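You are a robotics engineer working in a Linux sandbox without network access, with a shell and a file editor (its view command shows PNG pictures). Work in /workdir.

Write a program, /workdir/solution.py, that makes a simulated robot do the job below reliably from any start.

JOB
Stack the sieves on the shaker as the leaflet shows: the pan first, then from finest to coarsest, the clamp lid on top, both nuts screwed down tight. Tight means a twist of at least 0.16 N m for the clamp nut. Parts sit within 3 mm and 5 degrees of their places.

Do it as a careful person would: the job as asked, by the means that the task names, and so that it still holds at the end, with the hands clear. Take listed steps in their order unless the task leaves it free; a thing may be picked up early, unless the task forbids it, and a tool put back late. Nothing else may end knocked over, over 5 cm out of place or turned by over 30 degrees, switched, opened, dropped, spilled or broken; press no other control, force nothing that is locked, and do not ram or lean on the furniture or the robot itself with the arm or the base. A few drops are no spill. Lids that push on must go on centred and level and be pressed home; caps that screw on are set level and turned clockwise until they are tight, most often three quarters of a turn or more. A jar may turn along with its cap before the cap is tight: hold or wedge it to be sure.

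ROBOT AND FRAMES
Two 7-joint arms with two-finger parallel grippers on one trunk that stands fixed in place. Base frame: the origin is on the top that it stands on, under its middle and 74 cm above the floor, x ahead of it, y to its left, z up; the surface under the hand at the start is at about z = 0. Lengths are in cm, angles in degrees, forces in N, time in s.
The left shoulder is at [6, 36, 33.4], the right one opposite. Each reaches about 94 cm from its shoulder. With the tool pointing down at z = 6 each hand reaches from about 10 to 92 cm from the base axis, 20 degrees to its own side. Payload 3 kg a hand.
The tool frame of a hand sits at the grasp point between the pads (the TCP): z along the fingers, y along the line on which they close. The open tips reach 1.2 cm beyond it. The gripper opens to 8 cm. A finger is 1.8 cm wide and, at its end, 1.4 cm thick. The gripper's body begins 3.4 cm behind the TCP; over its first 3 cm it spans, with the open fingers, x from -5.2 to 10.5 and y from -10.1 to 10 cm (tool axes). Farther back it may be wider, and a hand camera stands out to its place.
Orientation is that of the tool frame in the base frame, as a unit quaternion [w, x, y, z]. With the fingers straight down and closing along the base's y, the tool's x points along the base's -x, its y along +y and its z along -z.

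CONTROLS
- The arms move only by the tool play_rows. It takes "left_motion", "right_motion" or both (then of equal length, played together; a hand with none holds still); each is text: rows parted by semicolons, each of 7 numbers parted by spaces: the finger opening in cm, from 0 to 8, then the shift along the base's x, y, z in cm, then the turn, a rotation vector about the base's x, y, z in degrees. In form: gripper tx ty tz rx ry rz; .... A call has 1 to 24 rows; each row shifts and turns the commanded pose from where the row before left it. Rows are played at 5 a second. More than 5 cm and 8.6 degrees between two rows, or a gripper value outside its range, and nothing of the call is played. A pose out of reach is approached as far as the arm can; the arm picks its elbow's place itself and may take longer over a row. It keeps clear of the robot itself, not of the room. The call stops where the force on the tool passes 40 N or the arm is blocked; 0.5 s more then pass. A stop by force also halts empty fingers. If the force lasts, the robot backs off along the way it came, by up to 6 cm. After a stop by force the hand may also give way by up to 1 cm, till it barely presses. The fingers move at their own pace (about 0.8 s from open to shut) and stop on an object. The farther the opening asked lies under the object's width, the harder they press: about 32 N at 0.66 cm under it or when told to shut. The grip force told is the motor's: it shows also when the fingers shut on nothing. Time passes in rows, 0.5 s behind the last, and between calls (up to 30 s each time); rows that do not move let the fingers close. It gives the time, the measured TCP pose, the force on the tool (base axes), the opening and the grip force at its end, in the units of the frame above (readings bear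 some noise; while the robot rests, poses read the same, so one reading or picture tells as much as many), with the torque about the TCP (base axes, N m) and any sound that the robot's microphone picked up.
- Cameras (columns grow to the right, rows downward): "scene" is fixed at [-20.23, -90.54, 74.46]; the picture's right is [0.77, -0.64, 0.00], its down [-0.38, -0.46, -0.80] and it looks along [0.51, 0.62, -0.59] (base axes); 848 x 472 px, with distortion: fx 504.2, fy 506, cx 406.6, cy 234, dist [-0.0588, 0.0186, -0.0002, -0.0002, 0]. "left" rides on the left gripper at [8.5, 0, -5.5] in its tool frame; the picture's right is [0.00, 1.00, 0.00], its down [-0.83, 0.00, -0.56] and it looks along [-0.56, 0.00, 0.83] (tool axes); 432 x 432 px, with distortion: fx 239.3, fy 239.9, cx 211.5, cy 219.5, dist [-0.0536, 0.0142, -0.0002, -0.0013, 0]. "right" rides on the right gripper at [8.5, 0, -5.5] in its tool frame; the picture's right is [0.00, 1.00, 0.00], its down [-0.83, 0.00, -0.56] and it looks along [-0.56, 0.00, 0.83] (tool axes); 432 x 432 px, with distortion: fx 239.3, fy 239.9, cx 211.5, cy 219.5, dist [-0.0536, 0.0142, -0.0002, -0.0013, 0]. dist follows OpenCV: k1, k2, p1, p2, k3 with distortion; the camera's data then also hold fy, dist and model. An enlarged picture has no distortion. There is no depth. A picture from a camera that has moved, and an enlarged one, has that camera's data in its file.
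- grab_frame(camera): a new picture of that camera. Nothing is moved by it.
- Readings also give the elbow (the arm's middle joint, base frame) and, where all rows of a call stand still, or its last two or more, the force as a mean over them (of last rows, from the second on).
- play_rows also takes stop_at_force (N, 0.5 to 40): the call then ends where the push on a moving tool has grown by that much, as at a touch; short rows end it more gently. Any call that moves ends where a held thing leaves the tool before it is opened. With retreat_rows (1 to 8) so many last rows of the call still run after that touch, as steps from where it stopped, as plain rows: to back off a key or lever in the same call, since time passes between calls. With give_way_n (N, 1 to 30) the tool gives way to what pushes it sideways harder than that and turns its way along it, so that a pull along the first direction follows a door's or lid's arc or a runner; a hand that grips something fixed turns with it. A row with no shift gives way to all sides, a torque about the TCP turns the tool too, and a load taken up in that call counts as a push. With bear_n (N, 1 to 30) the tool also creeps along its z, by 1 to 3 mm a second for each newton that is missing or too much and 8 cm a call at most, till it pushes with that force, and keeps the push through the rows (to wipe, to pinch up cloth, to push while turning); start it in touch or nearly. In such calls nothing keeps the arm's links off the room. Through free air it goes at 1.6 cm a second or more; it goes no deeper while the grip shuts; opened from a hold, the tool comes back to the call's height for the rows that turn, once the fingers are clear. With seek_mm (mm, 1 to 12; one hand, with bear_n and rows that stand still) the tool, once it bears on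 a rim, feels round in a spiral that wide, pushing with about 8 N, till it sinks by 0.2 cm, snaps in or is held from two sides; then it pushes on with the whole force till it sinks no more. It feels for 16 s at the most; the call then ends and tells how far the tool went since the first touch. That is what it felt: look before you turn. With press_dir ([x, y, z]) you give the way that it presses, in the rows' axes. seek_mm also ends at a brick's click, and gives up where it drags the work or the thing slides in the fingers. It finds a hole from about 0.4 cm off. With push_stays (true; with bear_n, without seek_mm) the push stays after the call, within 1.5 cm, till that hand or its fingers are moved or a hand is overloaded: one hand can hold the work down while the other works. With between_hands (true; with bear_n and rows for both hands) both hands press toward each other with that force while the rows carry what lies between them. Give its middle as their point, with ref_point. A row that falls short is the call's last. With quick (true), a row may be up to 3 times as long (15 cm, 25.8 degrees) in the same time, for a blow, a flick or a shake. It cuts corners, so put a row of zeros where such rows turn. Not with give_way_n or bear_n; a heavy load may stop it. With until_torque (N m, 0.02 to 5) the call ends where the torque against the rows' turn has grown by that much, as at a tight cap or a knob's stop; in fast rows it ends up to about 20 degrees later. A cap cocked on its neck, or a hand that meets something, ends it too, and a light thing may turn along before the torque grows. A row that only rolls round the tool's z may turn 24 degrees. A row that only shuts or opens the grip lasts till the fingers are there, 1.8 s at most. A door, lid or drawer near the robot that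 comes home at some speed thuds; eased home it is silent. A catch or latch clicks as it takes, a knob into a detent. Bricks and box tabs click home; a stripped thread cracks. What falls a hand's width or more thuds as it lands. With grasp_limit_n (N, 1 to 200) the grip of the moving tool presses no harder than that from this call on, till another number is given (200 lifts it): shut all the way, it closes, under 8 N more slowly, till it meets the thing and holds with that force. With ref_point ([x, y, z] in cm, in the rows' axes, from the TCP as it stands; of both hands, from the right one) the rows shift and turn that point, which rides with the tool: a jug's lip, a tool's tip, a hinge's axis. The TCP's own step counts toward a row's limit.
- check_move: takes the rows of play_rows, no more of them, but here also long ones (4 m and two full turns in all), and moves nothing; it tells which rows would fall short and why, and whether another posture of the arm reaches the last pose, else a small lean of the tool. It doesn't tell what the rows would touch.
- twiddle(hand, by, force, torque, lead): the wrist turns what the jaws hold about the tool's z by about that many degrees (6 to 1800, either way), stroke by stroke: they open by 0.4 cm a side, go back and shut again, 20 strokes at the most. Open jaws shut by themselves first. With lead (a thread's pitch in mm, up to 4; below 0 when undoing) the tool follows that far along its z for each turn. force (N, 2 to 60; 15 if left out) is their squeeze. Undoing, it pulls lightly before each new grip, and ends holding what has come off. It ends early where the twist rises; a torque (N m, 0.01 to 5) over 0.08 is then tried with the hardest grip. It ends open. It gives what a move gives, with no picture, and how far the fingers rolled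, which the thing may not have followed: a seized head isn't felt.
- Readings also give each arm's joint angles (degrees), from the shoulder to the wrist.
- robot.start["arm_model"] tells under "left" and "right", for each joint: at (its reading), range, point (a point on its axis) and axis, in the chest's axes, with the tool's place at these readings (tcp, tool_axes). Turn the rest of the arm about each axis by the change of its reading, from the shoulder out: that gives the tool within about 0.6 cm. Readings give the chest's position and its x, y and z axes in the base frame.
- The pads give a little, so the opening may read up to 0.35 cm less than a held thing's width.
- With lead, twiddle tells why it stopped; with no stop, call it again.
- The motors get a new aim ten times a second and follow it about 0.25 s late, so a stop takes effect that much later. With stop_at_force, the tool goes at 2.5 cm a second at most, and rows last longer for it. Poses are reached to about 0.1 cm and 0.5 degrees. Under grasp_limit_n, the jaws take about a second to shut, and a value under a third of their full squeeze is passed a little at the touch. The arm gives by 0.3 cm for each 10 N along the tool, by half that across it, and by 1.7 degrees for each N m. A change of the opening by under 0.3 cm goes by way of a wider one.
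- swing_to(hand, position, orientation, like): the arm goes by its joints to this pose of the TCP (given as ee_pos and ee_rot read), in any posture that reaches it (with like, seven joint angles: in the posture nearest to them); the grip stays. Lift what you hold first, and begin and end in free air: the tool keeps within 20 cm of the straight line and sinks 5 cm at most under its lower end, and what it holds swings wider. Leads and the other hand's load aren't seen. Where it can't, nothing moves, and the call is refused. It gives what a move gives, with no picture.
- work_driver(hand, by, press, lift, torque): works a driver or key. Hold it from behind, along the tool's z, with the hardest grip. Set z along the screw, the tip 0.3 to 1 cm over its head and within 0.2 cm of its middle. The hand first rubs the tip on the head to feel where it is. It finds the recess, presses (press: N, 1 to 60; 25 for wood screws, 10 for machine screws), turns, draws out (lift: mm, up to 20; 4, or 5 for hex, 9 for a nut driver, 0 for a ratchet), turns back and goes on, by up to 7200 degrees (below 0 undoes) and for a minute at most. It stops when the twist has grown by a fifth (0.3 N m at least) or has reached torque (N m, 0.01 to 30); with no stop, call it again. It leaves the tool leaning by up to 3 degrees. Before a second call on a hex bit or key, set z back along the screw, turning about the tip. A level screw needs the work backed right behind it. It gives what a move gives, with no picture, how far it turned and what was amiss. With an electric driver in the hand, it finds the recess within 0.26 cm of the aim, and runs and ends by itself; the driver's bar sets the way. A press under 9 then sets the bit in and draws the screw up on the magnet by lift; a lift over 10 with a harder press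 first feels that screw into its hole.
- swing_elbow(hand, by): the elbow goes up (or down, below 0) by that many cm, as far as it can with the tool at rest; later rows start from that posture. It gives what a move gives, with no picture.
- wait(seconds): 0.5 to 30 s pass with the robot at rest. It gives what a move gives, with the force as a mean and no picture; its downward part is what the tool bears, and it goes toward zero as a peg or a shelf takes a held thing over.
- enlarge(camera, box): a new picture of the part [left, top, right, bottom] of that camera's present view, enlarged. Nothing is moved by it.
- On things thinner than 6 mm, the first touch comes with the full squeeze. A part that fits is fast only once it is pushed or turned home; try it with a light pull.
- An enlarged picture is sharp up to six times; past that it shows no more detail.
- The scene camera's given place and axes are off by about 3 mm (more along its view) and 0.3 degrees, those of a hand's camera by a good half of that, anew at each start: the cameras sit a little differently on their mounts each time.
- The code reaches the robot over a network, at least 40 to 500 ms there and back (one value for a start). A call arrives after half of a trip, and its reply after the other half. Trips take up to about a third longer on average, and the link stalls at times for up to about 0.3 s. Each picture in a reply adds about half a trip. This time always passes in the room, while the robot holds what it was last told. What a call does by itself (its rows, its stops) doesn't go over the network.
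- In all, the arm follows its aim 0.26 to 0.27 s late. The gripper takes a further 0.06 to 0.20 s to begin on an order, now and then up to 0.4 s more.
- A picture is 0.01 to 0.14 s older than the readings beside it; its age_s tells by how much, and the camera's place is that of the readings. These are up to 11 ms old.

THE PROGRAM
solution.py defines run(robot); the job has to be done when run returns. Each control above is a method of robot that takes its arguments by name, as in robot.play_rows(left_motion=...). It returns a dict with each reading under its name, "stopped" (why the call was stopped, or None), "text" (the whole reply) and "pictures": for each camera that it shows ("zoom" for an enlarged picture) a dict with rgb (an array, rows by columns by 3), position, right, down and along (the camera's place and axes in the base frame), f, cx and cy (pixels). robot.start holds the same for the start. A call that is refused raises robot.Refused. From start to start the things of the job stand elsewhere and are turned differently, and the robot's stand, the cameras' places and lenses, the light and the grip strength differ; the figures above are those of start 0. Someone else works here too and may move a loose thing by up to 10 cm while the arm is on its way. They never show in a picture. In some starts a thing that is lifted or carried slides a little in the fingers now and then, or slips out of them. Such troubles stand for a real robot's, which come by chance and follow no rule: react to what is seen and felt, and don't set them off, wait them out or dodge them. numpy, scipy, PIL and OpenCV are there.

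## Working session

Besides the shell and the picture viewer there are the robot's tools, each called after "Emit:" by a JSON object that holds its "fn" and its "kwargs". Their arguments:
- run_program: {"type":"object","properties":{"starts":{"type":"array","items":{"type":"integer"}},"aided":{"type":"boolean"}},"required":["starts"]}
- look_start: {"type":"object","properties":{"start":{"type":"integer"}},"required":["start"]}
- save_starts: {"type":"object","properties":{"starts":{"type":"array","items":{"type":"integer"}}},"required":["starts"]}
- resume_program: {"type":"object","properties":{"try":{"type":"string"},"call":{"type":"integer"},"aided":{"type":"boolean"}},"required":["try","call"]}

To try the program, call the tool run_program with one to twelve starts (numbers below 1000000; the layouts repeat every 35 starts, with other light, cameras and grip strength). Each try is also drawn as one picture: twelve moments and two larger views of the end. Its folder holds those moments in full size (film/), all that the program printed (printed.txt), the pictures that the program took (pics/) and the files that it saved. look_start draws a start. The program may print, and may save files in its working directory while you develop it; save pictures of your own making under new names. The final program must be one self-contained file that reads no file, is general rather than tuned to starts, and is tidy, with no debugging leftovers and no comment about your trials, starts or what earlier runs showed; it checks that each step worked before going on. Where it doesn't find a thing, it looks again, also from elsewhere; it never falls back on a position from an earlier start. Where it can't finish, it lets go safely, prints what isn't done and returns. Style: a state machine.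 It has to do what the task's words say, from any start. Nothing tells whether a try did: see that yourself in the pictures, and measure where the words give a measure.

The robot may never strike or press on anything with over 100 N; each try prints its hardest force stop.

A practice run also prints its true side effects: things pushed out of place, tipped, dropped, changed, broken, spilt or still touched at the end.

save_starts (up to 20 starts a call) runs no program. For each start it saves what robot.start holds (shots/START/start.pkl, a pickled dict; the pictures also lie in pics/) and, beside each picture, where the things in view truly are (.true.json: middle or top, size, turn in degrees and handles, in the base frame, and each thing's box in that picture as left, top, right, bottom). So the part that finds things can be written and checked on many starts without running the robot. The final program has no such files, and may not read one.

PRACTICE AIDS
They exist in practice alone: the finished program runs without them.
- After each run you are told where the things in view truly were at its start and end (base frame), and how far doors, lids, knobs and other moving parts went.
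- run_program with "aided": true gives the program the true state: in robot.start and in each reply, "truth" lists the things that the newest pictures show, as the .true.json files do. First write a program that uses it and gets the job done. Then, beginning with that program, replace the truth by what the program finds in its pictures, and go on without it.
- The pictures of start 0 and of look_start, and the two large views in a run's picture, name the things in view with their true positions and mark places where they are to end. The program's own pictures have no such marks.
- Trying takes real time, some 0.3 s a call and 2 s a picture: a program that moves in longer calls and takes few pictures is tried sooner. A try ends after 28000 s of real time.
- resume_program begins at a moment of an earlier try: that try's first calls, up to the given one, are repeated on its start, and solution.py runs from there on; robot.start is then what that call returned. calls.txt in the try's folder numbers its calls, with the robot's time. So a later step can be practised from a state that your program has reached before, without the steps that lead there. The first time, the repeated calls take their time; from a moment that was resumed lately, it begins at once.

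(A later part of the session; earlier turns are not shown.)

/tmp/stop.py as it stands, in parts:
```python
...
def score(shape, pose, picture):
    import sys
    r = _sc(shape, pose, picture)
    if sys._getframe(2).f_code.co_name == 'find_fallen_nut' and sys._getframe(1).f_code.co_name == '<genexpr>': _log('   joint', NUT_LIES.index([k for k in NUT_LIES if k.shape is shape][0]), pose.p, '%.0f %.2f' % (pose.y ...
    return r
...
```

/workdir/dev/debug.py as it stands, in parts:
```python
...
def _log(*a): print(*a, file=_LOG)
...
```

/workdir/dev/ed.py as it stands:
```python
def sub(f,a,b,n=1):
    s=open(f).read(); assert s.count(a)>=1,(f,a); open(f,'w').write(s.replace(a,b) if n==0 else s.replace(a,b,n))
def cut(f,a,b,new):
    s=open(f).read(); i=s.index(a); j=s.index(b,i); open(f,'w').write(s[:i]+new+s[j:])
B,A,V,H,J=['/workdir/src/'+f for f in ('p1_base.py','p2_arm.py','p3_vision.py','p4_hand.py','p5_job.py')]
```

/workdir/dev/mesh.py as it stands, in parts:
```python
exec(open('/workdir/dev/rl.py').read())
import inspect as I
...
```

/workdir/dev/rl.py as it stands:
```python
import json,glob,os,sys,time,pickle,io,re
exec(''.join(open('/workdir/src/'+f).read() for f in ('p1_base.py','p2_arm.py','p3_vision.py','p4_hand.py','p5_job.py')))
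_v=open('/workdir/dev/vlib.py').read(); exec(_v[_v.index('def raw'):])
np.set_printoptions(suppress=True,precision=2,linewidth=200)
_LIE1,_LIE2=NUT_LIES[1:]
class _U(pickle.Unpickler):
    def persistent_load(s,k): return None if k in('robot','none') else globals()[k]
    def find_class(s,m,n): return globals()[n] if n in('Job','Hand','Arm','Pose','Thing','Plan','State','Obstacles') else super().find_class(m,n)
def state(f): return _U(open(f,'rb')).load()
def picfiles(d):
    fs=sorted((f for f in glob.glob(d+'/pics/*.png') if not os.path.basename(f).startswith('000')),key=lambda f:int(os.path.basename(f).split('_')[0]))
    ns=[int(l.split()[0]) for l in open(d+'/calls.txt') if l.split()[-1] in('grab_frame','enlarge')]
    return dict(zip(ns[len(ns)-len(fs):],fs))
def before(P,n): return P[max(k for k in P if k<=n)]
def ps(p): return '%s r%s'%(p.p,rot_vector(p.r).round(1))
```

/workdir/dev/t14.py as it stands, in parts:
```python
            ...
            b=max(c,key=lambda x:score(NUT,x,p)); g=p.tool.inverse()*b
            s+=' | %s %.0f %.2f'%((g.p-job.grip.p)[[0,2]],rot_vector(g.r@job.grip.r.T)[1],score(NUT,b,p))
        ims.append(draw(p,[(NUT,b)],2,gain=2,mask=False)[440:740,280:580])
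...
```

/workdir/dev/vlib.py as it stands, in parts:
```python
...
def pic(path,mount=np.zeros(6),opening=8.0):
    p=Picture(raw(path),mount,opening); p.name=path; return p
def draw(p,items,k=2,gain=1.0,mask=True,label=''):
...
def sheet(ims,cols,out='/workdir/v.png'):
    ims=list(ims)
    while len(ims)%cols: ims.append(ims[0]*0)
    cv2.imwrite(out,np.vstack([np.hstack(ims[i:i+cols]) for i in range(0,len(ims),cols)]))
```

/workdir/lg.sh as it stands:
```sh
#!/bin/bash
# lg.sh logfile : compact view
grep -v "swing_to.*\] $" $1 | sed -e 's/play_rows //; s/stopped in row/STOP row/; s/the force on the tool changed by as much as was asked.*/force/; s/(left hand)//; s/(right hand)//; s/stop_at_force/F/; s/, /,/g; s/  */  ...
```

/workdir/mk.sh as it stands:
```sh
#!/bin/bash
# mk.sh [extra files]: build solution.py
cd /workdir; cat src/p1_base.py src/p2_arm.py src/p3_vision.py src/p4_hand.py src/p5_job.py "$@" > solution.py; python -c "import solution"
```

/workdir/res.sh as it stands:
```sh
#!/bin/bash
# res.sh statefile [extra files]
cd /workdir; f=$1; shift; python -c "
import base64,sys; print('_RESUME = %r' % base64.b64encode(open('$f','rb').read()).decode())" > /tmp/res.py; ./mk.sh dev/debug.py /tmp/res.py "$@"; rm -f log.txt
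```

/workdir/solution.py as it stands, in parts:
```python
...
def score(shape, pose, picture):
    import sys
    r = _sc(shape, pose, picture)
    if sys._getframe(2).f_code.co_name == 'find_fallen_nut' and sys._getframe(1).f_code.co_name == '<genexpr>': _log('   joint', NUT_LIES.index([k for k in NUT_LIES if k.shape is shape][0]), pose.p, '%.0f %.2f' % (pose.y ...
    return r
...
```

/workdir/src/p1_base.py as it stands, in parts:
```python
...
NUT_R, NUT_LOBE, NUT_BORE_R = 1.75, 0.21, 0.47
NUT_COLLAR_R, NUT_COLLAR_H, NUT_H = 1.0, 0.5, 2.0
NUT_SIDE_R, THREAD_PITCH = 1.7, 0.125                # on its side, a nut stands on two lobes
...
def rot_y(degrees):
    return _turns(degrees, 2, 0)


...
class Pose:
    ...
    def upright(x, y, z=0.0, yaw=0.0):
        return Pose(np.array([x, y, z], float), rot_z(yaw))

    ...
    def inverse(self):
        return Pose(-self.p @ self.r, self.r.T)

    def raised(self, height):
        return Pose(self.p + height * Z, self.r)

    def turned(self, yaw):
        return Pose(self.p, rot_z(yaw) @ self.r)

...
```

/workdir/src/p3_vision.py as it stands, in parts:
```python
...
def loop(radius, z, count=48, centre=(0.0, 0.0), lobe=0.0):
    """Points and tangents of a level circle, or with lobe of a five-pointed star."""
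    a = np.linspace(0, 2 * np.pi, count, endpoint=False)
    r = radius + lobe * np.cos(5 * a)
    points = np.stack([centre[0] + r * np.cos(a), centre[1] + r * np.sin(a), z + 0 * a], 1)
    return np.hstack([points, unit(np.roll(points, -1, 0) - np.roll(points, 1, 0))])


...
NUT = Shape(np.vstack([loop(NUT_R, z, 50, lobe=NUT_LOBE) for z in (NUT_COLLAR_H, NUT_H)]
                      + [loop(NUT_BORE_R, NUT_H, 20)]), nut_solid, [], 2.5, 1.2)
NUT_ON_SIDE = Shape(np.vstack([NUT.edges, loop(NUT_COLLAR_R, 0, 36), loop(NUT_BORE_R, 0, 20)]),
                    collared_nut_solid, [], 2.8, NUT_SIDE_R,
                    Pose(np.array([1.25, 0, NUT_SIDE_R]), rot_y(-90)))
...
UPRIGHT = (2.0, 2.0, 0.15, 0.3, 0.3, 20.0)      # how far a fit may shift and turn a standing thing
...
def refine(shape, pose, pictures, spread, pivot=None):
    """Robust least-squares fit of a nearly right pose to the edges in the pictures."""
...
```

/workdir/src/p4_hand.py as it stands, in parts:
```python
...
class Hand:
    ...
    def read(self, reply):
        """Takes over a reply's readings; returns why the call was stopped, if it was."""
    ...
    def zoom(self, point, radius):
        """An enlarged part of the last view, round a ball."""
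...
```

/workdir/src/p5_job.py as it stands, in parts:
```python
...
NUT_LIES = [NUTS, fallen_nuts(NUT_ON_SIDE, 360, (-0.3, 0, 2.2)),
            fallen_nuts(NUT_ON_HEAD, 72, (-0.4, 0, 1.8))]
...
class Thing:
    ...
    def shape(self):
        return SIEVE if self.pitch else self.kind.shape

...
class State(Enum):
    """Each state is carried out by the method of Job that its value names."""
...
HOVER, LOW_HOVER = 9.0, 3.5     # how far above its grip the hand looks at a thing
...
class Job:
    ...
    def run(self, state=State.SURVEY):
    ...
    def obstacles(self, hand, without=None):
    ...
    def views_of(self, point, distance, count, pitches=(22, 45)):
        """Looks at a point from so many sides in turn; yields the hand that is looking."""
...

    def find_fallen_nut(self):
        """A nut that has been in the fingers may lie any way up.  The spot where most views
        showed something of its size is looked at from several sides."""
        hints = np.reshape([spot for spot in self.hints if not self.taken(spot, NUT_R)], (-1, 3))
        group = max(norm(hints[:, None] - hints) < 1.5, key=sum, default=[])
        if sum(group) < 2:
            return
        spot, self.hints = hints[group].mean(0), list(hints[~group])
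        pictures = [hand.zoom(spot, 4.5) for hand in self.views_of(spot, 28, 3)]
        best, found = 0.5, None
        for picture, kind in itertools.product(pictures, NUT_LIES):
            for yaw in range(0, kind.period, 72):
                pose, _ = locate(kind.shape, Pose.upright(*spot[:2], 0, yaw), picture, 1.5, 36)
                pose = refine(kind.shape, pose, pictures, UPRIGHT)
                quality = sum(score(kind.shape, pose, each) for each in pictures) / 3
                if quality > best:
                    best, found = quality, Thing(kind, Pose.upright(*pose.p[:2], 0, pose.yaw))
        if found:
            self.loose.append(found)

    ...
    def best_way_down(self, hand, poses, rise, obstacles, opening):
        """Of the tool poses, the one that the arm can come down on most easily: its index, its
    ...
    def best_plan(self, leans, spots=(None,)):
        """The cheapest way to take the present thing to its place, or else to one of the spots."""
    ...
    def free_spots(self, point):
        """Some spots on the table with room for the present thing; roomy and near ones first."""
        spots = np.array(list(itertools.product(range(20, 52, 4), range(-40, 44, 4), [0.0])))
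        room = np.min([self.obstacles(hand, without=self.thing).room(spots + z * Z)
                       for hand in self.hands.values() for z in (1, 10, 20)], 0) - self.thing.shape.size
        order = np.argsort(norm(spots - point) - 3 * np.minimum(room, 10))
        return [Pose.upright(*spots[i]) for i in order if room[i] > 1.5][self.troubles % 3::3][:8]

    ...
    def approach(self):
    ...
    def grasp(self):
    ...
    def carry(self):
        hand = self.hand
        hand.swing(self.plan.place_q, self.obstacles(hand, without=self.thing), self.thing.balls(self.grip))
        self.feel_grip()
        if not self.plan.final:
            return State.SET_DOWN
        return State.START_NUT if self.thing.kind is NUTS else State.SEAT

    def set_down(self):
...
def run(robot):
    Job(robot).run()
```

```bash
cd /workdir && python - <<'EOF'
import glob,cv2,numpy as np,os
fs=sorted(glob.glob('runs/036_start28/pics/*zoom.png'),key=lambda f:int(os.path.basename(f).split('_')[0]))[-3:]
cv2.imwrite('v.png',np.hstack([cv2.resize(cv2.imread(f),(330,330)) for f in fs]))
EOF
sed -n '/^def draw/,/^def [a-z]*(/p' dev/vlib.py | head -30
```

```text
def draw(p,items,k=2,gain=1.0,mask=True,label=''):
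    im=np.clip(((p.image**2-4)/255).clip(0,1)**(1/gain)*255,0,255).astype(np.uint8)[:,:,::-1].copy()
    im=cv2.resize(im,None,fx=k,fy=k,interpolation=cv2.INTER_CUBIC)
    if mask:
        cs,_=cv2.findContours(cv2.resize(p.free,None,fx=k,fy=k,interpolation=cv2.INTER_NEAREST),cv2.RETR_LIST,cv2.CHAIN_APPROX_SIMPLE); cv2.drawContours(im,cs,-1,(255,0,255),1)
    for shape,pose in items:
        pts,_=shape.seen(pose,p)
        for u in p.project(pts): cv2.circle(im,tuple(np.rint(((u+.5)*k-.5)*16).astype(int).tolist()),16,(0,255,0),-1,cv2.LINE_AA,4)
    cv2.putText(im,label,(3,14),0,.5,(0,255,255),1)
    return im
def sheet(ims,cols,out='/workdir/v.png'):
```

View /workdir/v.png

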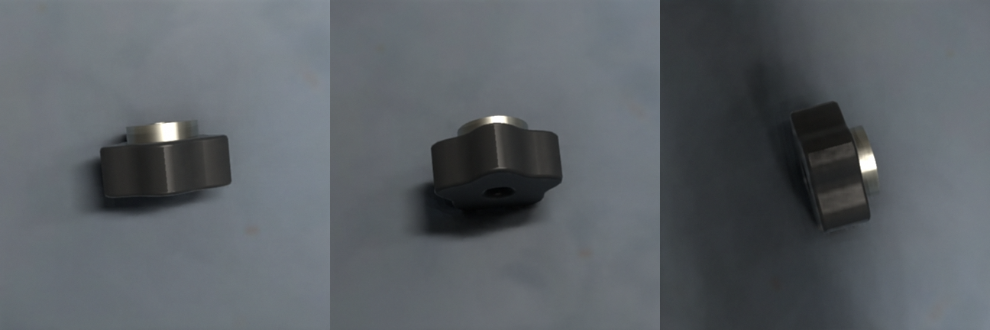

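```bash
cd /workdir && cat > /tmp/t.py <<'EOF'
exec(open('dev/rl.py').read())
job,_,_=state('runs/035_start28/st_0566_survey.pkl')
fs=sorted(glob.glob('runs/036_start28/pics/*zoom.png'),key=lambda f:int(os.path.basename(f).split('_')[0]))[-3:]
import inspect as I
print(open('dev/vlib.py').read().split('def raw')[1][:700])
for f in fs: print(f, glob.glob(f.replace('_zoom.png','')[:-3]+str(int(os.path.basename(f)[:3])-1)+'*png'))
EOF
python /tmp/t.py
```

```text
(path):
    if path.endswith('.png'): path=path[:-4]
    d=json.load(open(path+'.json')); d['rgb']=cv2.imread(path+'.png')[:,:,::-1].copy(); return d
def pic(path,mount=np.zeros(6),opening=8.0):
    p=Picture(raw(path),mount,opening); p.name=path; return p
def draw(p,items,k=2,gain=1.0,mask=True,label=''):
    im=np.clip(((p.image**2-4)/255).clip(0,1)**(1/gain)*255,0,255).astype(np.uint8)[:,:,::-1].copy()
    im=cv2.resize(im,None,fx=k,fy=k,interpolation=cv2.INTER_CUBIC)
    if mask:
        cs,_=cv2.findContours(cv2.resize(p.free,None,fx=k,fy=k,interpolation=cv2.INTER_NEAREST),cv2.RETR_LIST,cv2.CHAIN_APPROX_SIMPLE); cv2.drawContours(im,cs,-1,(255,0,255),1)
    for shape,pose in items:
     
runs/036_start28/pics/654_zoom.png ['runs/036_start28/pics/653_right.png']
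runs/036_start28/pics/658_zoom.png ['runs/036_start28/pics/657_right.png']
runs/036_start28/pics/662_zoom.png ['runs/036_start28/pics/661_right.png']
```

```bash
cd /workdir && cat > /tmp/t.py <<'EOF'
exec(open('dev/rl.py').read())
job,_,_=state('runs/035_start28/st_0566_survey.pkl')
P=[pic('runs/036_start28/pics/%d_zoom.png'%n,job.hands['right'].mount) for n in (654,658,662)]
ims=[]
for R,n,post in ((1.0,36,0),(1.0,100,0),(1.0,100,1),(1.1,100,1),(0.9,100,1)):
    S=replace(NUT_ON_SIDE,edges=np.vstack([NUT.edges, loop(R, 0, n), loop(NUT_BORE_R, 0, 20)]),posts=[(0,0,R,0.05,0.45)]*post)
    for yaw in (0,180):
        pose=refine(S,Pose.upright(33.5,-35.35,0,yaw),P,UPRIGHT)
        print(R,n,post,yaw,pose.p,np.array([score(S,pose,p) for p in P]))
        if (R,n,post,yaw)==(1.0,100,1,180): ims=[draw(p,[(S,pose)],k=1,gain=1.6) for p in P]
sheet(ims,3)
EOF
python /tmp/t.py
```

```text
1.0 36 0 0 [ 33.52 -35.34  -0.09] [0.49 0.53 0.51]
1.0 36 0 180 [ 33.5  -35.36   0.06] [0.69 0.43 0.52]
1.0 100 0 0 [ 33.51 -35.37  -0.08] [0.5  0.55 0.5 ]
1.0 100 0 180 [ 33.5  -35.35   0.09] [0.71 0.49 0.5 ]
1.0 100 1 0 [ 33.51 -35.36  -0.08] [0.48 0.53 0.47]
1.0 100 1 180 [ 33.5  -35.36   0.09] [0.69 0.49 0.5 ]
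1.1 100 1 0 [ 33.51 -35.36  -0.09] [0.46 0.53 0.46]
1.1 100 1 180 [ 33.51 -35.33  -0.02] [0.64 0.57 0.48]
0.9 100 1 0 [ 33.51 -35.37  -0.06] [0.51 0.54 0.53]
0.9 100 1 180 [ 33.51 -35.36   0.2 ] [0.7  0.45 0.5 ]
```

```bash
cd /workdir && cat > /tmp/t.py <<'EOF'
exec(open('dev/rl.py').read())
job,_,_=state('runs/035_start28/st_0566_survey.pkl')
P=[pic('runs/036_start28/pics/%d_zoom.png'%n,job.hands['right'].mount) for n in (654,658,662)]
ims=[]
S=replace(NUT_ON_SIDE,edges=np.vstack([NUT.edges, loop(1, 0, 60), loop(NUT_BORE_R, 0, 20)]))
for yaw in (0,180):
    pose=refine(S,Pose.upright(33.5,-35.35,0,yaw),P,UPRIGHT)
    for p in P:
        im=draw(p,[(S,pose)],k=1,gain=1.6); h=im.shape[0]; ims.append(cv2.resize(im[h//5:-h//5,h//5:-h//5],(330,330)))
cv2.imwrite('v.png',np.vstack([np.hstack(ims[:3]),np.hstack(ims[3:])]))
EOF
python /tmp/t.py
```

```text
(no output)
```

View /workdir/v.png

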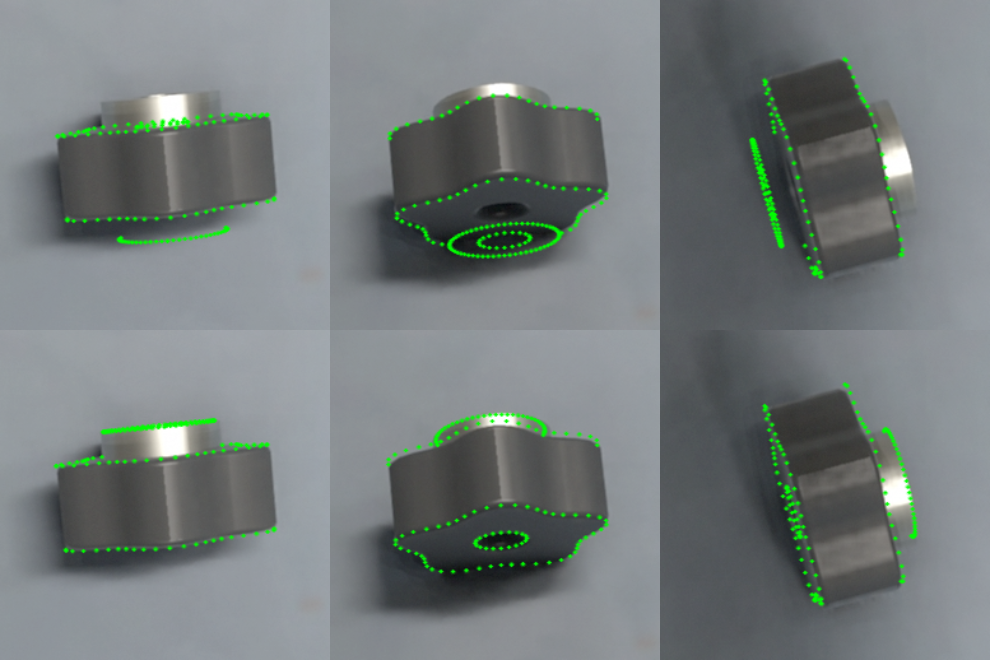

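```bash
cd /workdir && cat > /tmp/t.py <<'EOF'
exec(open('dev/rl.py').read())
job,_,_=state('runs/035_start28/st_0566_survey.pkl')
P=[pic('runs/036_start28/pics/%d_zoom.png'%n,job.hands['right'].mount) for n in (654,658,662)]
for CH in (0.5,0.6,0.7):
  for R in (1.0,1.1,1.2):
    NUT_COLLAR_H,NUT_COLLAR_R=CH,R
    S=replace(NUT_ON_SIDE,edges=np.vstack([loop(NUT_R, z, 50, lobe=NUT_LOBE) for z in (CH, NUT_H)]+[loop(NUT_BORE_R, NUT_H, 20), loop(R, 0, 60), loop(NUT_BORE_R, 0, 20)]),lie=Pose(np.array([(2+CH)/2,0,1.7]),rot_y(-90)))
    o=[]
    for yaw in (0,180):
        pose=refine(S,Pose.upright(33.5,-35.35,0,yaw),P,UPRIGHT)
        o+=[pose.p,np.array([score(S,pose,p) for p in P])]
    print(CH,R,*o)
EOF
python /tmp/t.py
```

```text
0.5 1.0 [ 33.52 -35.35  -0.09] [0.5  0.54 0.51] [ 33.5  -35.36   0.08] [0.71 0.47 0.51]
0.5 1.1 [ 33.52 -35.35  -0.09] [0.49 0.55 0.5 ] [ 33.5  -35.33  -0.03] [0.66 0.6  0.52]
0.5 1.2 [ 33.51 -35.34  -0.09] [0.48 0.52 0.48] [ 33.51 -35.36  -0.1 ] [0.63 0.52 0.51]
0.6 1.0 [ 33.5  -35.35  -0.04] [0.52 0.61 0.48] [ 33.55 -35.35   0.09] [0.6  0.67 0.58]
0.6 1.1 [ 33.51 -35.35  -0.03] [0.5  0.63 0.47] [ 33.55 -35.34   0.02] [0.56 0.69 0.54]
0.6 1.2 [ 33.51 -35.35  -0.01] [0.5  0.59 0.45] [ 33.55 -35.35   0.07] [0.52 0.54 0.54]
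0.7 1.0 [ 33.47 -35.32   0.02] [0.4  0.43 0.34] [ 33.6  -35.34   0.09] [0.46 0.49 0.43]
0.7 1.1 [ 33.48 -35.32   0.02] [0.41 0.45 0.33] [ 33.6  -35.33  -0.02] [0.42 0.52 0.38]
0.7 1.2 [ 33.48 -35.31   0.03] [0.41 0.4  0.32] [ 33.59 -35.34   0.06] [0.4  0.34 0.36]
```

```bash
cd /workdir && cat > /tmp/e.py <<'EOF'
exec(open('dev/ed.py').read())
sub(B,'NUT_COLLAR_R, NUT_COLLAR_H, NUT_H = 1.0, 0.5, 2.0','NUT_COLLAR_R, NUT_COLLAR_H, NUT_H = 1.05, 0.55, 2.0')
sub(J,'self.views_of(spot, 28, 3)]','self.views_of(spot, 25, 3, pitches=(-10, 65))]')
sub(J,'best, found = 0.5, None','best, found = 0.45, None')
EOF
python /tmp/e.py
cat > /tmp/topple.py <<'EOF'
_sc = score
def score(shape, pose, picture):
    import sys
    r = _sc(shape, pose, picture)
    if sys._getframe(2).f_code.co_name == 'find_fallen_nut' and sys._getframe(1).f_code.co_name == '<genexpr>': _log('   joint', NUT_LIES.index([k for k in NUT_LIES if k.shape is shape][0]), pose.p, '%.0f %.2f' % (pose.yaw, r))
    return r
def _resumed(job, state):
    job.hints = []
    job.loose[0].pose = job.loose[0].pose.turned(180)
    job.run(State.CHOOSE)
EOF
./res.sh runs/035_start28/st_0631_choose.pkl /tmp/topple.py
```

```text
(no output)
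```

Emit:
{"fn": "resume_program", "kwargs": {"try": "035_start28", "call": 631}}

```text
start 28: the program ran to its end; ended at 1456 s after 168 calls; force stops 0; side effects: none; picture: runs/037_start28/film.png
truly, at the start (base frame, cm): sieve pan middle [18.4, -12.5, 1.9], turned 58.0 degrees; finest sieve middle [16.8, 49.1, 1.9], turned -88.0 degrees; fine sieve middle [37.4, -14.7, 1.9], turned -94.0 degrees; coarse sieve middle [26.8, 29.8, 1.9], turned 83.0 degrees; coarsest sieve middle [25.7, -41.7, 1.9], turned -175.0 degrees; clamp lid middle [43.1, 38.3, 2.1], turned 91.0 degrees; clamp nut middle [34.1, -29.1, 1.0], turned 136.0 degrees; clamp nut middle [43.4, 3.7, 1.0], turned 98.0 degrees; leaflet middle [59.4, 5.0, 13.3], turned -91.0 degrees
truly, at the end (base frame, cm): sieve pan middle [30.1, 9.9, 7.2], turned 92.0 degrees; finest sieve middle [30.0, 9.9, 10.2], turned -143.0 degrees; fine sieve middle [30.0, 10.0, 13.2], turned 61.0 degrees; coarse sieve middle [30.0, 10.1, 16.2], turned 12.0 degrees; coarsest sieve middle [30.0, 10.0, 19.2], turned -59.0 degrees; clamp lid middle [30.1, 10.0, 22.4], turned 90.0 degrees; clamp nut middle [29.8, 1.3, 23.4], turned 152.0 degrees; clamp nut middle [30.1, 19.0, 23.4], turned 70.0 degrees
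APPROACH: the right hand did not get through: it fell short
The stack is built and clamped.
```

```bash
cd /workdir && ./lg.sh runs/037_start28/log.txt 200 | awk '/joint/{s+=$NF; n++; if(n%3==0){ if(s/3>0.35) print $0, "mean", s/3; s=0}; next}{print}' | grep -v "swing_to" | cut -c1-190 | head -75
```

```text
CHOOSE begins after call 631
 plan nut right grip [0.84 0. 2.06] pick [ 33.54 -35.31 0. ] r[0. 0. 0.9] [ 136. 21. -112. 172. 150. 13. -122.] place [ 32. -32. 1.04] r[ 0. 75. 0.] [ -5. 9. 11. 146. 3. 69. 4.] 0.3s
APPROACH begins after call 631
 #638 1054s r {'F': 15} p[33.24,-35.22,11.21] F[-0.3,-0.8,-0.4] T[0.02,-0.01,0.02] w8.01 q[144,16,-127,170,160,10,-141]   err [0.06 0.11 0.04] [-0.09 -0.14 0.04]
 fit aim NUT_ON_SIDE [ 33.55 -35.33 -0.15] moved [ 0.01 -0.02 -0.15] tilt 0.0 yaw -0 q 0.59
 #642 1057s r {'F': 8} p[33.25,-35.22,11.2] F[-0.3,-0.8,0.5] T[0.0,-0.01,0.03] w5.5 q[144,16,-127,170,160,10,-141] ["right hand out of reach,approached as far as the arm can: row 1 (row 1: t
 !! approach Trouble('the right hand did not get through: it fell short')
 pick [ 33.39 -35.33 0. ] r[ 0. 0. -0.1]
RECOVER begins after call 642
 #644 1060s r {'F': 15} p[33.21,-35.23,12.94] F[0.8,0.1,-0.2] T[-0.02,-0.01,0.0] w5.5 q[154,20,-133,171,152,7,-129]   err [-0.04 -0.01 -0.05] [-0. 0.03 -0. ]
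SURVEY begins after call 644
 #659 1090s r p[18.18,-35.98,81.57] F[0.3,0.0,0.1] T[0.01,-0.01,0.0] w7.99 q[0,-30,0,60,0,150,0] 
 fit identify NUT [ 33.55 -35.65 0. ] moved [0.29 0.01 0. ] tilt 0.0 yaw -22 q 0.40
 fit identify NUT [ 33.52 -35.5 0. ] moved [ 0.04 -0.04 0. ] tilt 0.0 yaw 20 q 0.23
 joint 1 [ 33.53 -35.34 -0.08] 0 0.46 mean 0.493333
 joint 1 [ 33.48 -35.34 -0.06] -179 0.68 mean 0.716667
 joint 1 [ 33.48 -35.34 -0.06] -179 0.67 mean 0.713333
 joint 1 [ 33.53 -35.33 -0.06] 1 0.46 mean 0.476667
 joint 1 [ 33.48 -35.34 -0.06] -180 0.67 mean 0.71
 joint 1 [ 33.48 -35.34 -0.06] -180 0.67 mean 0.71
 joint 1 [ 33.52 -35.34 -0.08] 0 0.46 mean 0.493333
 shaker [29.92 10.02 0. ] r[ 0. 0. -0.2] leaflet [49.8 6.1 0. ] r[ 0. 0. -1.] [('nut',array([ 33.48,-35.34, 0. ]))]
CALIBRATE begins after call 683
INSPECT begins after call 683
 pitches []
CHOOSE begins after call 683
 plan nut right grip [0.84 0. 2.06] pick [ 33.48 -35.34 0. ] r[ -0. -0. -179.4] [ 24. -2. -23. 158. -0. 54. -179.] place [ 32. -36. 1.04] r[ 0. 75. 0.] [ -8. 9. 7. 147. -1. 69. 1.] 0.2s
APPROACH begins after call 683
 fit aim NUT_ON_SIDE [ 33.47 -35.33 -0.13] moved [-0.01 0.01 -0.13] tilt 0.0 yaw -180 q 0.79
 #688 1134s r {'F': 8} p[33.66,-35.44,5.73] F[0.7,0.2,0.7] T[-0.02,-0.01,-0.01] w5.48 q[23,10,-20,157,6,44,-184]   err [-0.2 -0.06 0.02] [ 0.03 -0.18 0.28]
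 pick [ 33.61 -35.33 0. ] r[ -0. -0. -179.7]
GRASP begins after call 688
 fit aim NUT_ON_SIDE [ 33.53 -35.34 -0. ] moved [-0.07 -0.01 -0. ] tilt 0.1 yaw 179 q 0.82
 #692 1139s r {'F': 5} p[33.93,-35.22,2.22] F[0.1,0.0,-0.5] T[-0.03,-0.02,0.0] w5.48 q[21,18,-17,155,11,39,-187]   err [0.14 0.15 0.01] [ 0.19 -0.09 0.09]
 #693 1140s r p[33.78,-35.36,2.22] F[0.0,0.3,-0.1] T[0.03,-0.02,0.03] w5.48 q[22,18,-18,155,11,39,-186]   err [-0.01 0.01 0.01] [-0.32 0.28 -0.49]
 #694 1140s r p[33.78,-35.35,2.23] F[-0.5,0.5,-0.5] T[0.0,-0.01,-0.01] w5.48 q[22,17,-18,155,11,39,-186]   err [-0. 0.01 0.02] [-0.15 -0.31 0.29]
 #695 1142s r p[33.79,-35.4,2.24] F[0.1,-0.5,-0.2] T[0.0,-0.02,-0.01] w3.71 q[21,17,-17,155,11,39,-187] 
 fit feel_grip NUT_ON_SIDE [ 33.46 -35.32 -0.01] moved [-0.06 -0.03 -0. ] tilt 0.6 yaw 180 q 0.93
 grip [ 0.85 -0.04 2.09] [ 0.18 -0.2 -0.02] w 3.71 score 0
 #698 1146s r p[33.69,-35.49,11.14] F[-0.9,0.2,-0.6] T[-0.05,-0.04,-0.02] w3.71 q[21,-2,-21,158,0,54,-179]   err [-0.12 -0.08 -0.07] [-0.09 0.25 -0.04]
 fit feel_grip NUT_ON_SIDE [ 33.41 -35.41 8.91] moved [-0.08 -0.03 0. ] tilt 0.7 yaw 179 q 0.90
 grip [ 0.85 -0.04 2.09] [ 0.18 -0.2 -0.02] w 3.71 score 0
 pick [ 33.54 -35.34 0. ] r[ 0. 0. 179.5]
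CARRY begins after call 700
 fit feel_grip NUT_ON_SIDE [ 32.07 -35.93 10.02] moved [0.05 0.03 0.04] tilt 70.0 yaw 0 q 0.92
 grip [ 0.85 -0.04 2.09] [ 0.18 -0.2 -0.02] w 3.71 score 0
SET_DOWN begins after call 704
 #705 1158s r {'F': 6} p[34.11,-35.94,3.75] F[0.8,0.3,0.2] T[-0.02,0.0,0.0] w3.71 q[-5,21,5,145,-2,59,2]   err [ 0.07 0.07 -0.16] [-0.51 -0.12 0.19]
 #706 1161s r {'F': 4} p[33.96,-36.09,1.95] F[0.8,0.9,1.8] T[0.01,0.03,-0.02] w3.71 q[-6,24,4,144,-2,57,2] ["STOP row 11 : force  err [-0.08 -0.08 0.34] [ 0.04 -0.12 -0.29]
 #707 1163s r p[33.96,-36.09,1.95] F[0.1,-0.2,0.5] T[-0.02,0.01,0.02] w5.5 q[-6,24,4,144,-2,57,2] 
 #708 1165s r {'F': 6} p[33.91,-36.06,4.97] F[-0.4,0.5,0.2] T[0.01,0.01,-0.04] w5.5 q[-6,19,5,145,-2,61,1]   err [-0.05 0.03 0.02] [0. 0. 0.]
 #709 1166s r p[33.86,-36.07,11.0] F[0.5,0.1,-0.1] T[-0.02,0.0,-0.03] w5.5 q[-6,9,5,147,0,70,1]   err [-0.05 -0.01 0.03] [0. 0. 0.]
SURVEY begins after call 709
 #722 1186s r p[18.19,-35.99,81.58] F[-0.5,0.0,0.4] T[0.03,0.01,-0.02] w8.01 q[-2,-30,0,60,0,150,-1] 
 fit identify NUT [ 33.76 -36.12 -0.06] moved [ 0.05 0.06 -0.06] tilt 0.1 yaw -1 q 0.87
 shaker [29.92 10.02 0. ] r[ 0. 0. -0.2] leaflet [49.8 6.1 0. ] r[ 0. 0. -1.] [('nut',array([ 33.77,-36.09, 0. ]))]
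CALIBRATE begins after call 730
INSPECT begins after call 730
 pitches []
CHOOSE begins after call 730
 plan nut right grip [0. 0. 1.9] pick [ 33.77 -36.09 0. ] r[ 0. 0. -1.4] [ 122. 38. -100. 172. 70. 40. -62.] place [30.04 1.2 23.92] r[ 0. 0. 79.9] [ 56. -15. 1. 142. 0. 53. -41.] 0.9s
APPROACH begins after call 730
 fit aim NUT [ 33.77 -36.05 0.02] moved [-0. 0.04 0.02] tilt 0.1 yaw -1 q 0.77
 #738 1210s r {'F': 8} p[33.81,-36.14,5.19] F[0.2,0.0,0.2] T[-0.01,-0.05,-0.03] w5.51 q[96,31,-71,167,86,29,-75]   err [ 0.07 -0.02 -0.2 ] [-0.4 0.01 0.15]
 pick [ 33.78 -36.05 0. ] r[ 0. 0. -0.9]
GRASP begins after call 738
 fit aim NUT [ 33.77 -36.05 0.02] moved [-0.01 0. 0.02] tilt 0.1 yaw -1 q 0.78
 #742 1215s r {'F': 5} p[33.74,-36.11,2.08] F[0.5,0.5,0.7] T[-0.02,-0.01,0.03] w5.51 q[86,37,-60,163,97,32,-82]   err [-0.02 -0. 0.17] [ 0.3 -0.07 -0.25]
 #743 1215s r p[33.74,-36.1,1.9] F[0.0,-0.9,-0.5] T[-0.02,0.03,0.03] w5.51 q[86,38,-59,163,98,32,-83]   err [-0.02 0.01 -0.01] [-0.28 -0.04 0.21]
 #744 1217s r p[33.73,-36.1,1.91] F[0.5,-0.1,0.7] T[0.0,0.01,0.01] w3.56 q[86,38,-59,163,98,32,-83] 
 fit feel_grip NUT [ 33.96 -35.84 -0.1 ] moved [ 0.14 0.2 -0.08] tilt 1.5 yaw -1 q 0.67
 grip [-0.03 -0.01 1.9 ] [-0.28 -0.05 0.21] w 3.56 score 0
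 #747 1221s r p[33.71,-36.11,10.8] F[-0.2,-0.2,0.0] T[0.0,-0.02,0.02] w3.56 q[122,36,-101,172,68,38,-61]   err [-0.03 -0. -0.12] [-0.25 0.29 0.24]
 fit feel_grip NUT [ 33.73 -35.88 8.94] moved [-0.07 0.17 0.04] tilt 1.7 yaw -1 q 0.87
```

```bash
cd /workdir && cat > /tmp/topple.py <<'EOF'
_sc = score
def score(shape, pose, picture):
    import sys
    r = _sc(shape, pose, picture)
    if sys._getframe(2).f_code.co_name == 'find_fallen_nut' and sys._getframe(1).f_code.co_name == '<genexpr>': _log('   joint', NUT_LIES.index([k for k in NUT_LIES if k.shape is shape][0]), pose.p, '%.0f %.2f' % (pose.yaw, r))
    return r
def _resumed(job, state):
    job.thing = job.loose[0]
    turned = Pose(np.zeros(3), rot_y(-75)); lowest = (turned * NUT_ON_SIDE.lie)(NUT_ON_SIDE.edges[:, :3])[:, 2].min()
    job.plan = job.best_plan((45, -30), [s * turned.raised(-lowest) for s in job.free_spots(job.thing.pose.p)])
    job.run(State.APPROACH)
EOF
./res.sh runs/037_start28/st_0683_choose.pkl /tmp/topple.py
```

```text
(no output)
```

Emit:
{"fn": "resume_program", "kwargs": {"try": "037_start28", "call": 683}}

```text
start 28: the program ran to its end; ended at 1562 s after 174 calls; force stops 0; side effects: none; picture: runs/038_start28/film.png
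truly, at the start (base frame, cm): sieve pan middle [18.4, -12.5, 1.9], turned 58.0 degrees; finest sieve middle [16.8, 49.1, 1.9], turned -88.0 degrees; fine sieve middle [37.4, -14.7, 1.9], turned -94.0 degrees; coarse sieve middle [26.8, 29.8, 1.9], turned 83.0 degrees; coarsest sieve middle [25.7, -41.7, 1.9], turned -175.0 degrees; clamp lid middle [43.1, 38.3, 2.1], turned 91.0 degrees; clamp nut middle [34.1, -29.1, 1.0], turned 136.0 degrees; clamp nut middle [43.4, 3.7, 1.0], turned 98.0 degrees; leaflet middle [59.4, 5.0, 13.3], turned -91.0 degrees
truly, at the end (base frame, cm): sieve pan middle [30.1, 9.9, 7.2], turned 92.0 degrees; finest sieve middle [30.0, 9.9, 10.2], turned -143.0 degrees; fine sieve middle [30.0, 10.0, 13.2], turned 61.0 degrees; coarse sieve middle [30.0, 10.1, 16.2], turned 12.0 degrees; coarsest sieve middle [30.0, 10.0, 19.2], turned -59.0 degrees; clamp lid middle [30.1, 10.0, 22.4], turned 90.0 degrees; clamp nut middle [29.9, 1.1, 23.4], turned -134.0 degrees; clamp nut middle [30.1, 19.0, 23.4], turned 70.0 degrees
APPROACH: the right hand did not get through: it fell short
The stack is built and clamped.
```

```bash
cd /workdir && ./lg.sh runs/038_start28/log.txt 200 | awk '/joint/{s+=$NF; n++; if(n%3==0){ if(s/3>0.35) print $0, "mean", s/3; s=0}; next}{print}' | grep -v "^ #" | cut -c1-190 | head -75
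```

```text
APPROACH begins after call 683
 refused swing_to [ 33.2 -35.3 11.2] [ 136. 21. -112. 172. 150. 13. -122.] it found no way there; nothing moved
 refused swing_to [ 33.2 -35.3 11.2] [ 136. 21. -112. 172. 150. 13. -122.] it found no way there; nothing moved
 refused swing_to [ 36.7 -33.6 12.9] [ 134. 25. -108. 169. 146. 15. -114.] it found no way there; nothing moved
 refused swing_to [ 35. -34.5 12.1] [ 135. 23. -110. 171. 148. 14. -118.] it found no way there; nothing moved
 refused swing_to [ 33.2 -35.3 11.2] [ 136. 21. -112. 172. 150. 13. -122.] it found no way there; nothing moved
 fit aim NUT_ON_SIDE [ 33.38 -35.33 -0.05] moved [-0.1 0.01 -0.05] tilt 0.0 yaw -179 q 0.57
 !! approach Trouble('the right hand did not get through: it fell short')
 pick [ 33.32 -35.33 0. ] r[ -0. -0. -178.8]
RECOVER begins after call 694
SURVEY begins after call 696
 fit identify NUT [19.8 6.59 0.01] moved [-0.03 0. 0.01] tilt 0.0 yaw -19 q 0.26
 fit identify NUT [ 33.52 -35.44 -0. ] moved [ 0.03 0. -0. ] tilt 0.0 yaw 23 q 0.26
 joint 1 [ 33.54 -35.33 -0.06] -0 0.32 mean 0.403333
 joint 1 [ 33.49 -35.34 -0.05] 180 0.61 mean 0.646667
 joint 1 [ 33.49 -35.33 -0.05] 180 0.61 mean 0.646667
 shaker [29.92 10.02 0. ] r[ 0. 0. -0.2] leaflet [49.8 6.1 0. ] r[ 0. 0. -1.] [('nut',array([ 33.49,-35.33, 0. ]))]
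CALIBRATE begins after call 739
INSPECT begins after call 739
 pitches []
CHOOSE begins after call 739
 plan nut right grip [0.84 0. 2.06] pick [ 33.49 -35.33 0. ] r[ 0. 0. 180.] [ 16. -2. -15. 158. 0. 54. -179.] place [ 36. -36. 1.04] r[ 0. 75. 0.] [ -5. 14. 5. 139. -1. 72. 1.] 0.2s
APPROACH begins after call 739
 fit aim NUT_ON_SIDE [ 33.44 -35.33 -0.13] moved [-0.05 0. -0.13] tilt 0.0 yaw -180 q 0.79
 pick [ 33.57 -35.33 0. ] r[ -0. -0. -179.6]
GRASP begins after call 744
 fit aim NUT_ON_SIDE [ 33.54 -35.31 -0.01] moved [-0.03 0.03 -0.01] tilt 0.1 yaw 180 q 0.81
 fit feel_grip NUT_ON_SIDE [ 33.49 -35.3 -0.01] moved [-0.06 0. -0.05] tilt 0.7 yaw 180 q 0.92
 grip [ 0.81 -0.01 2.08] [-0.39 -0.16 -0.02] w 3.69 score 0
 fit feel_grip NUT_ON_SIDE [ 33.6 -35.54 8.98] moved [-0.05 -0.09 0.07] tilt 0.7 yaw 180 q 0.43
 grip [ 0.81 -0.01 2.08] [-0.39 -0.16 -0.02] w 3.68 score 0
 pick [ 33.55 -35.31 0. ] r[ 0. 0. 179.7]
CARRY begins after call 755
 fit feel_grip NUT_ON_SIDE [ 36.17 -35.86 9.99] moved [0.09 0.09 0.01] tilt 73.6 yaw 1 q 0.53
 grip [ 0.81 -0.01 2.08] [-0.39 -0.16 -0.02] w 3.64 score 0
SET_DOWN begins after call 759
SURVEY begins after call 764
 fit identify NUT [ 38.84 -35.94 -0.03] moved [ 0. -0.08 -0.03] tilt 0.0 yaw -11 q 0.81
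 shaker [29.92 10.02 0. ] r[ 0. 0. -0.2] leaflet [49.8 6.1 0. ] r[ 0. 0. -1.] [('nut',array([ 38.84,-35.93, 0. ]))]
CALIBRATE begins after call 785
INSPECT begins after call 785
 pitches []
CHOOSE begins after call 785
 plan nut right grip [0. 0. 1.9] pick [ 38.84 -35.93 0. ] r[ 0. 0. -83.2] [109. 28. -94. 164. 59. 33. 25.] place [30.04 1.2 23.92] r[ 0. 0. 79.9] [ 56. -15. 1. 142. 0. 53. -41.] 0.7s
APPROACH begins after call 785
 fit aim NUT [ 38.82 -35.87 -0.02] moved [-0.02 0.06 -0.02] tilt 0.0 yaw -82 q 0.78
 pick [ 38.81 -35.87 0. ] r[ 0. 0. -82.5]
GRASP begins after call 792
 fit aim NUT [ 38.84 -35.91 -0.03] moved [ 0.03 -0.05 -0.03] tilt 0.1 yaw -83 q 0.70
 fit feel_grip NUT [ 38.95 -35.82 0.06] moved [0.15 0.08 0.01] tilt 1.1 yaw -83 q 0.64
 grip [-0.02 -0.04 1.9 ] [0.21 0.04 0.35] w 3.53 score 0
 fit feel_grip NUT [ 39.04 -35.77 8.83] moved [ 0.19 0.04 -0.01] tilt 1.1 yaw -83 q 0.83
 grip [-0.02 -0.04 1.9 ] [0.21 0.04 0.35] w 3.53 score 0
 pick [ 38.83 -35.89 0. ] r[ 0. 0. -82.6]
CARRY begins after call 803
 fit feel_grip NUT [29.92 1.41 26.83] moved [-0.2 0.12 -0.07] tilt 0.3 yaw 79 q 0.82
 grip [-0.02 -0.04 1.9 ] [0.21 0.04 0.35] w 3.53 score 0
START_NUT begins after call 810
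 fit feel_grip NUT [29.85 1.3 25.36] moved [-0.2 0.1 -0.06] tilt 0.3 yaw 80 q 0.79
 grip [-0.02 -0.04 1.9 ] [0.21 0.04 0.35] w 3.53 score 0
SCREW begins after call 817
 fit see_nut NUT [30.05 1.22 22.74] moved [ 0.02 0.02 -0.21] tilt 0.4 yaw -26 q 0.75
 fit see_nut NUT [30.02 1.25 22.46] moved [-0.02 0.05 0.09] tilt 0.1 yaw -29 q 0.67
 fit see_nut NUT [30.04 1.24 22.36] moved [ 0. 0.04 -0.03] tilt 0.3 yaw 10 q 0.69
RELEASE begins after call 828
CHECK begins after call 831
 fit see_nut NUT [30.05 1.23 22.28] moved [0.02 0.03 0.04] tilt 0.2 yaw 10 q 0.71
CHOOSE begins after call 834
 plan nut right grip [0. 0. 1.9] pick [ 39.98 -12.02 0. ] r[ 0. 0. 91.7] [ 30. 5. 5. 153. -1. 22. -56.] place [30.05 18.9 23.93] r[ 0. 0. 79.9] [ 69. 11. -2. 111. 1. 58. -14.] 0.0s
REACH_NUT begins after call 834
 fit see_nut NUT [30.08 18.9 22.25] moved [ 0.03 0. -0.49] tilt 0.2 yaw -3 q 0.73
SCREW begins after call 840
 fit see_nut NUT [30.08 18.89 22.37] moved [ 0.02 -0.01 0.11] tilt 0.2 yaw -2 q 0.75
RELEASE begins after call 843
```

```bash
cd /workdir && python - <<'EOF'
s=open('/tmp/topple.py').read()
s=s[:s.index('def _resumed')]+'''def _resumed(job, state):
    job.thing = job.loose[0]
    job.plan = p = job.best_plan((0,), [Pose.upright(42, -30)])
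    p.place = Pose.upright(42, -30, 0, 90)
    _, _, p.place_q = job.best_way_down(p.hand, [p.place * p.grip.inverse()], HOVER, job.obstacles(p.hand, without=job.thing), 5.5)
    job.approach(); job.grasp(); job.carry(); job.set_down()
    turned = Pose(np.zeros(3), rot_y(-75)); lowest = (turned * NUT_ON_SIDE.lie)(NUT_ON_SIDE.edges[:, :3])[:, 2].min()
    job.plan = job.best_plan((45, -30), [s * turned.raised(-lowest) for s in job.free_spots(job.thing.pose.p)])
    job.run(State.APPROACH)
'''
open('/tmp/topple.py','w').write(s)
EOF
./res.sh runs/037_start28/st_0683_choose.pkl /tmp/topple.py
```

```text
(no output)
```

Emit:
{"fn": "resume_program", "kwargs": {"try": "037_start28", "call": 683}}

```text
start 28: the program ran to its end; ended at 2948 s after 1140 calls; force stops 0; side effects: none; picture: runs/039_start28/film.png
truly, at the start (base frame, cm): sieve pan middle [18.4, -12.5, 1.9], turned 58.0 degrees; finest sieve middle [16.8, 49.1, 1.9], turned -88.0 degrees; fine sieve middle [37.4, -14.7, 1.9], turned -94.0 degrees; coarse sieve middle [26.8, 29.8, 1.9], turned 83.0 degrees; coarsest sieve middle [25.7, -41.7, 1.9], turned -175.0 degrees; clamp lid middle [43.1, 38.3, 2.1], turned 91.0 degrees; clamp nut middle [34.1, -29.1, 1.0], turned 136.0 degrees; clamp nut middle [43.4, 3.7, 1.0], turned 98.0 degrees; leaflet middle [59.4, 5.0, 13.3], turned -91.0 degrees
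truly, at the end (base frame, cm): sieve pan middle [30.1, 9.9, 7.2], turned 92.0 degrees; finest sieve middle [30.0, 9.9, 10.2], turned -143.0 degrees; fine sieve middle [30.0, 10.0, 13.2], turned 61.0 degrees; coarse sieve middle [30.0, 10.1, 16.2], turned 12.0 degrees; coarsest sieve middle [30.0, 10.0, 19.2], turned -59.0 degrees; clamp lid middle [30.1, 10.0, 22.4], turned 90.0 degrees; clamp nut middle [29.1, 4.2, 23.3], turned 152.0 degrees; clamp nut middle [30.1, 19.0, 23.4], turned 70.0 degrees
CARRY: the nut is not in the fingers
SURVEY: not found: nut
SURVEY: not found: nut
SURVEY: not found: nut
Not done: the second nut
```

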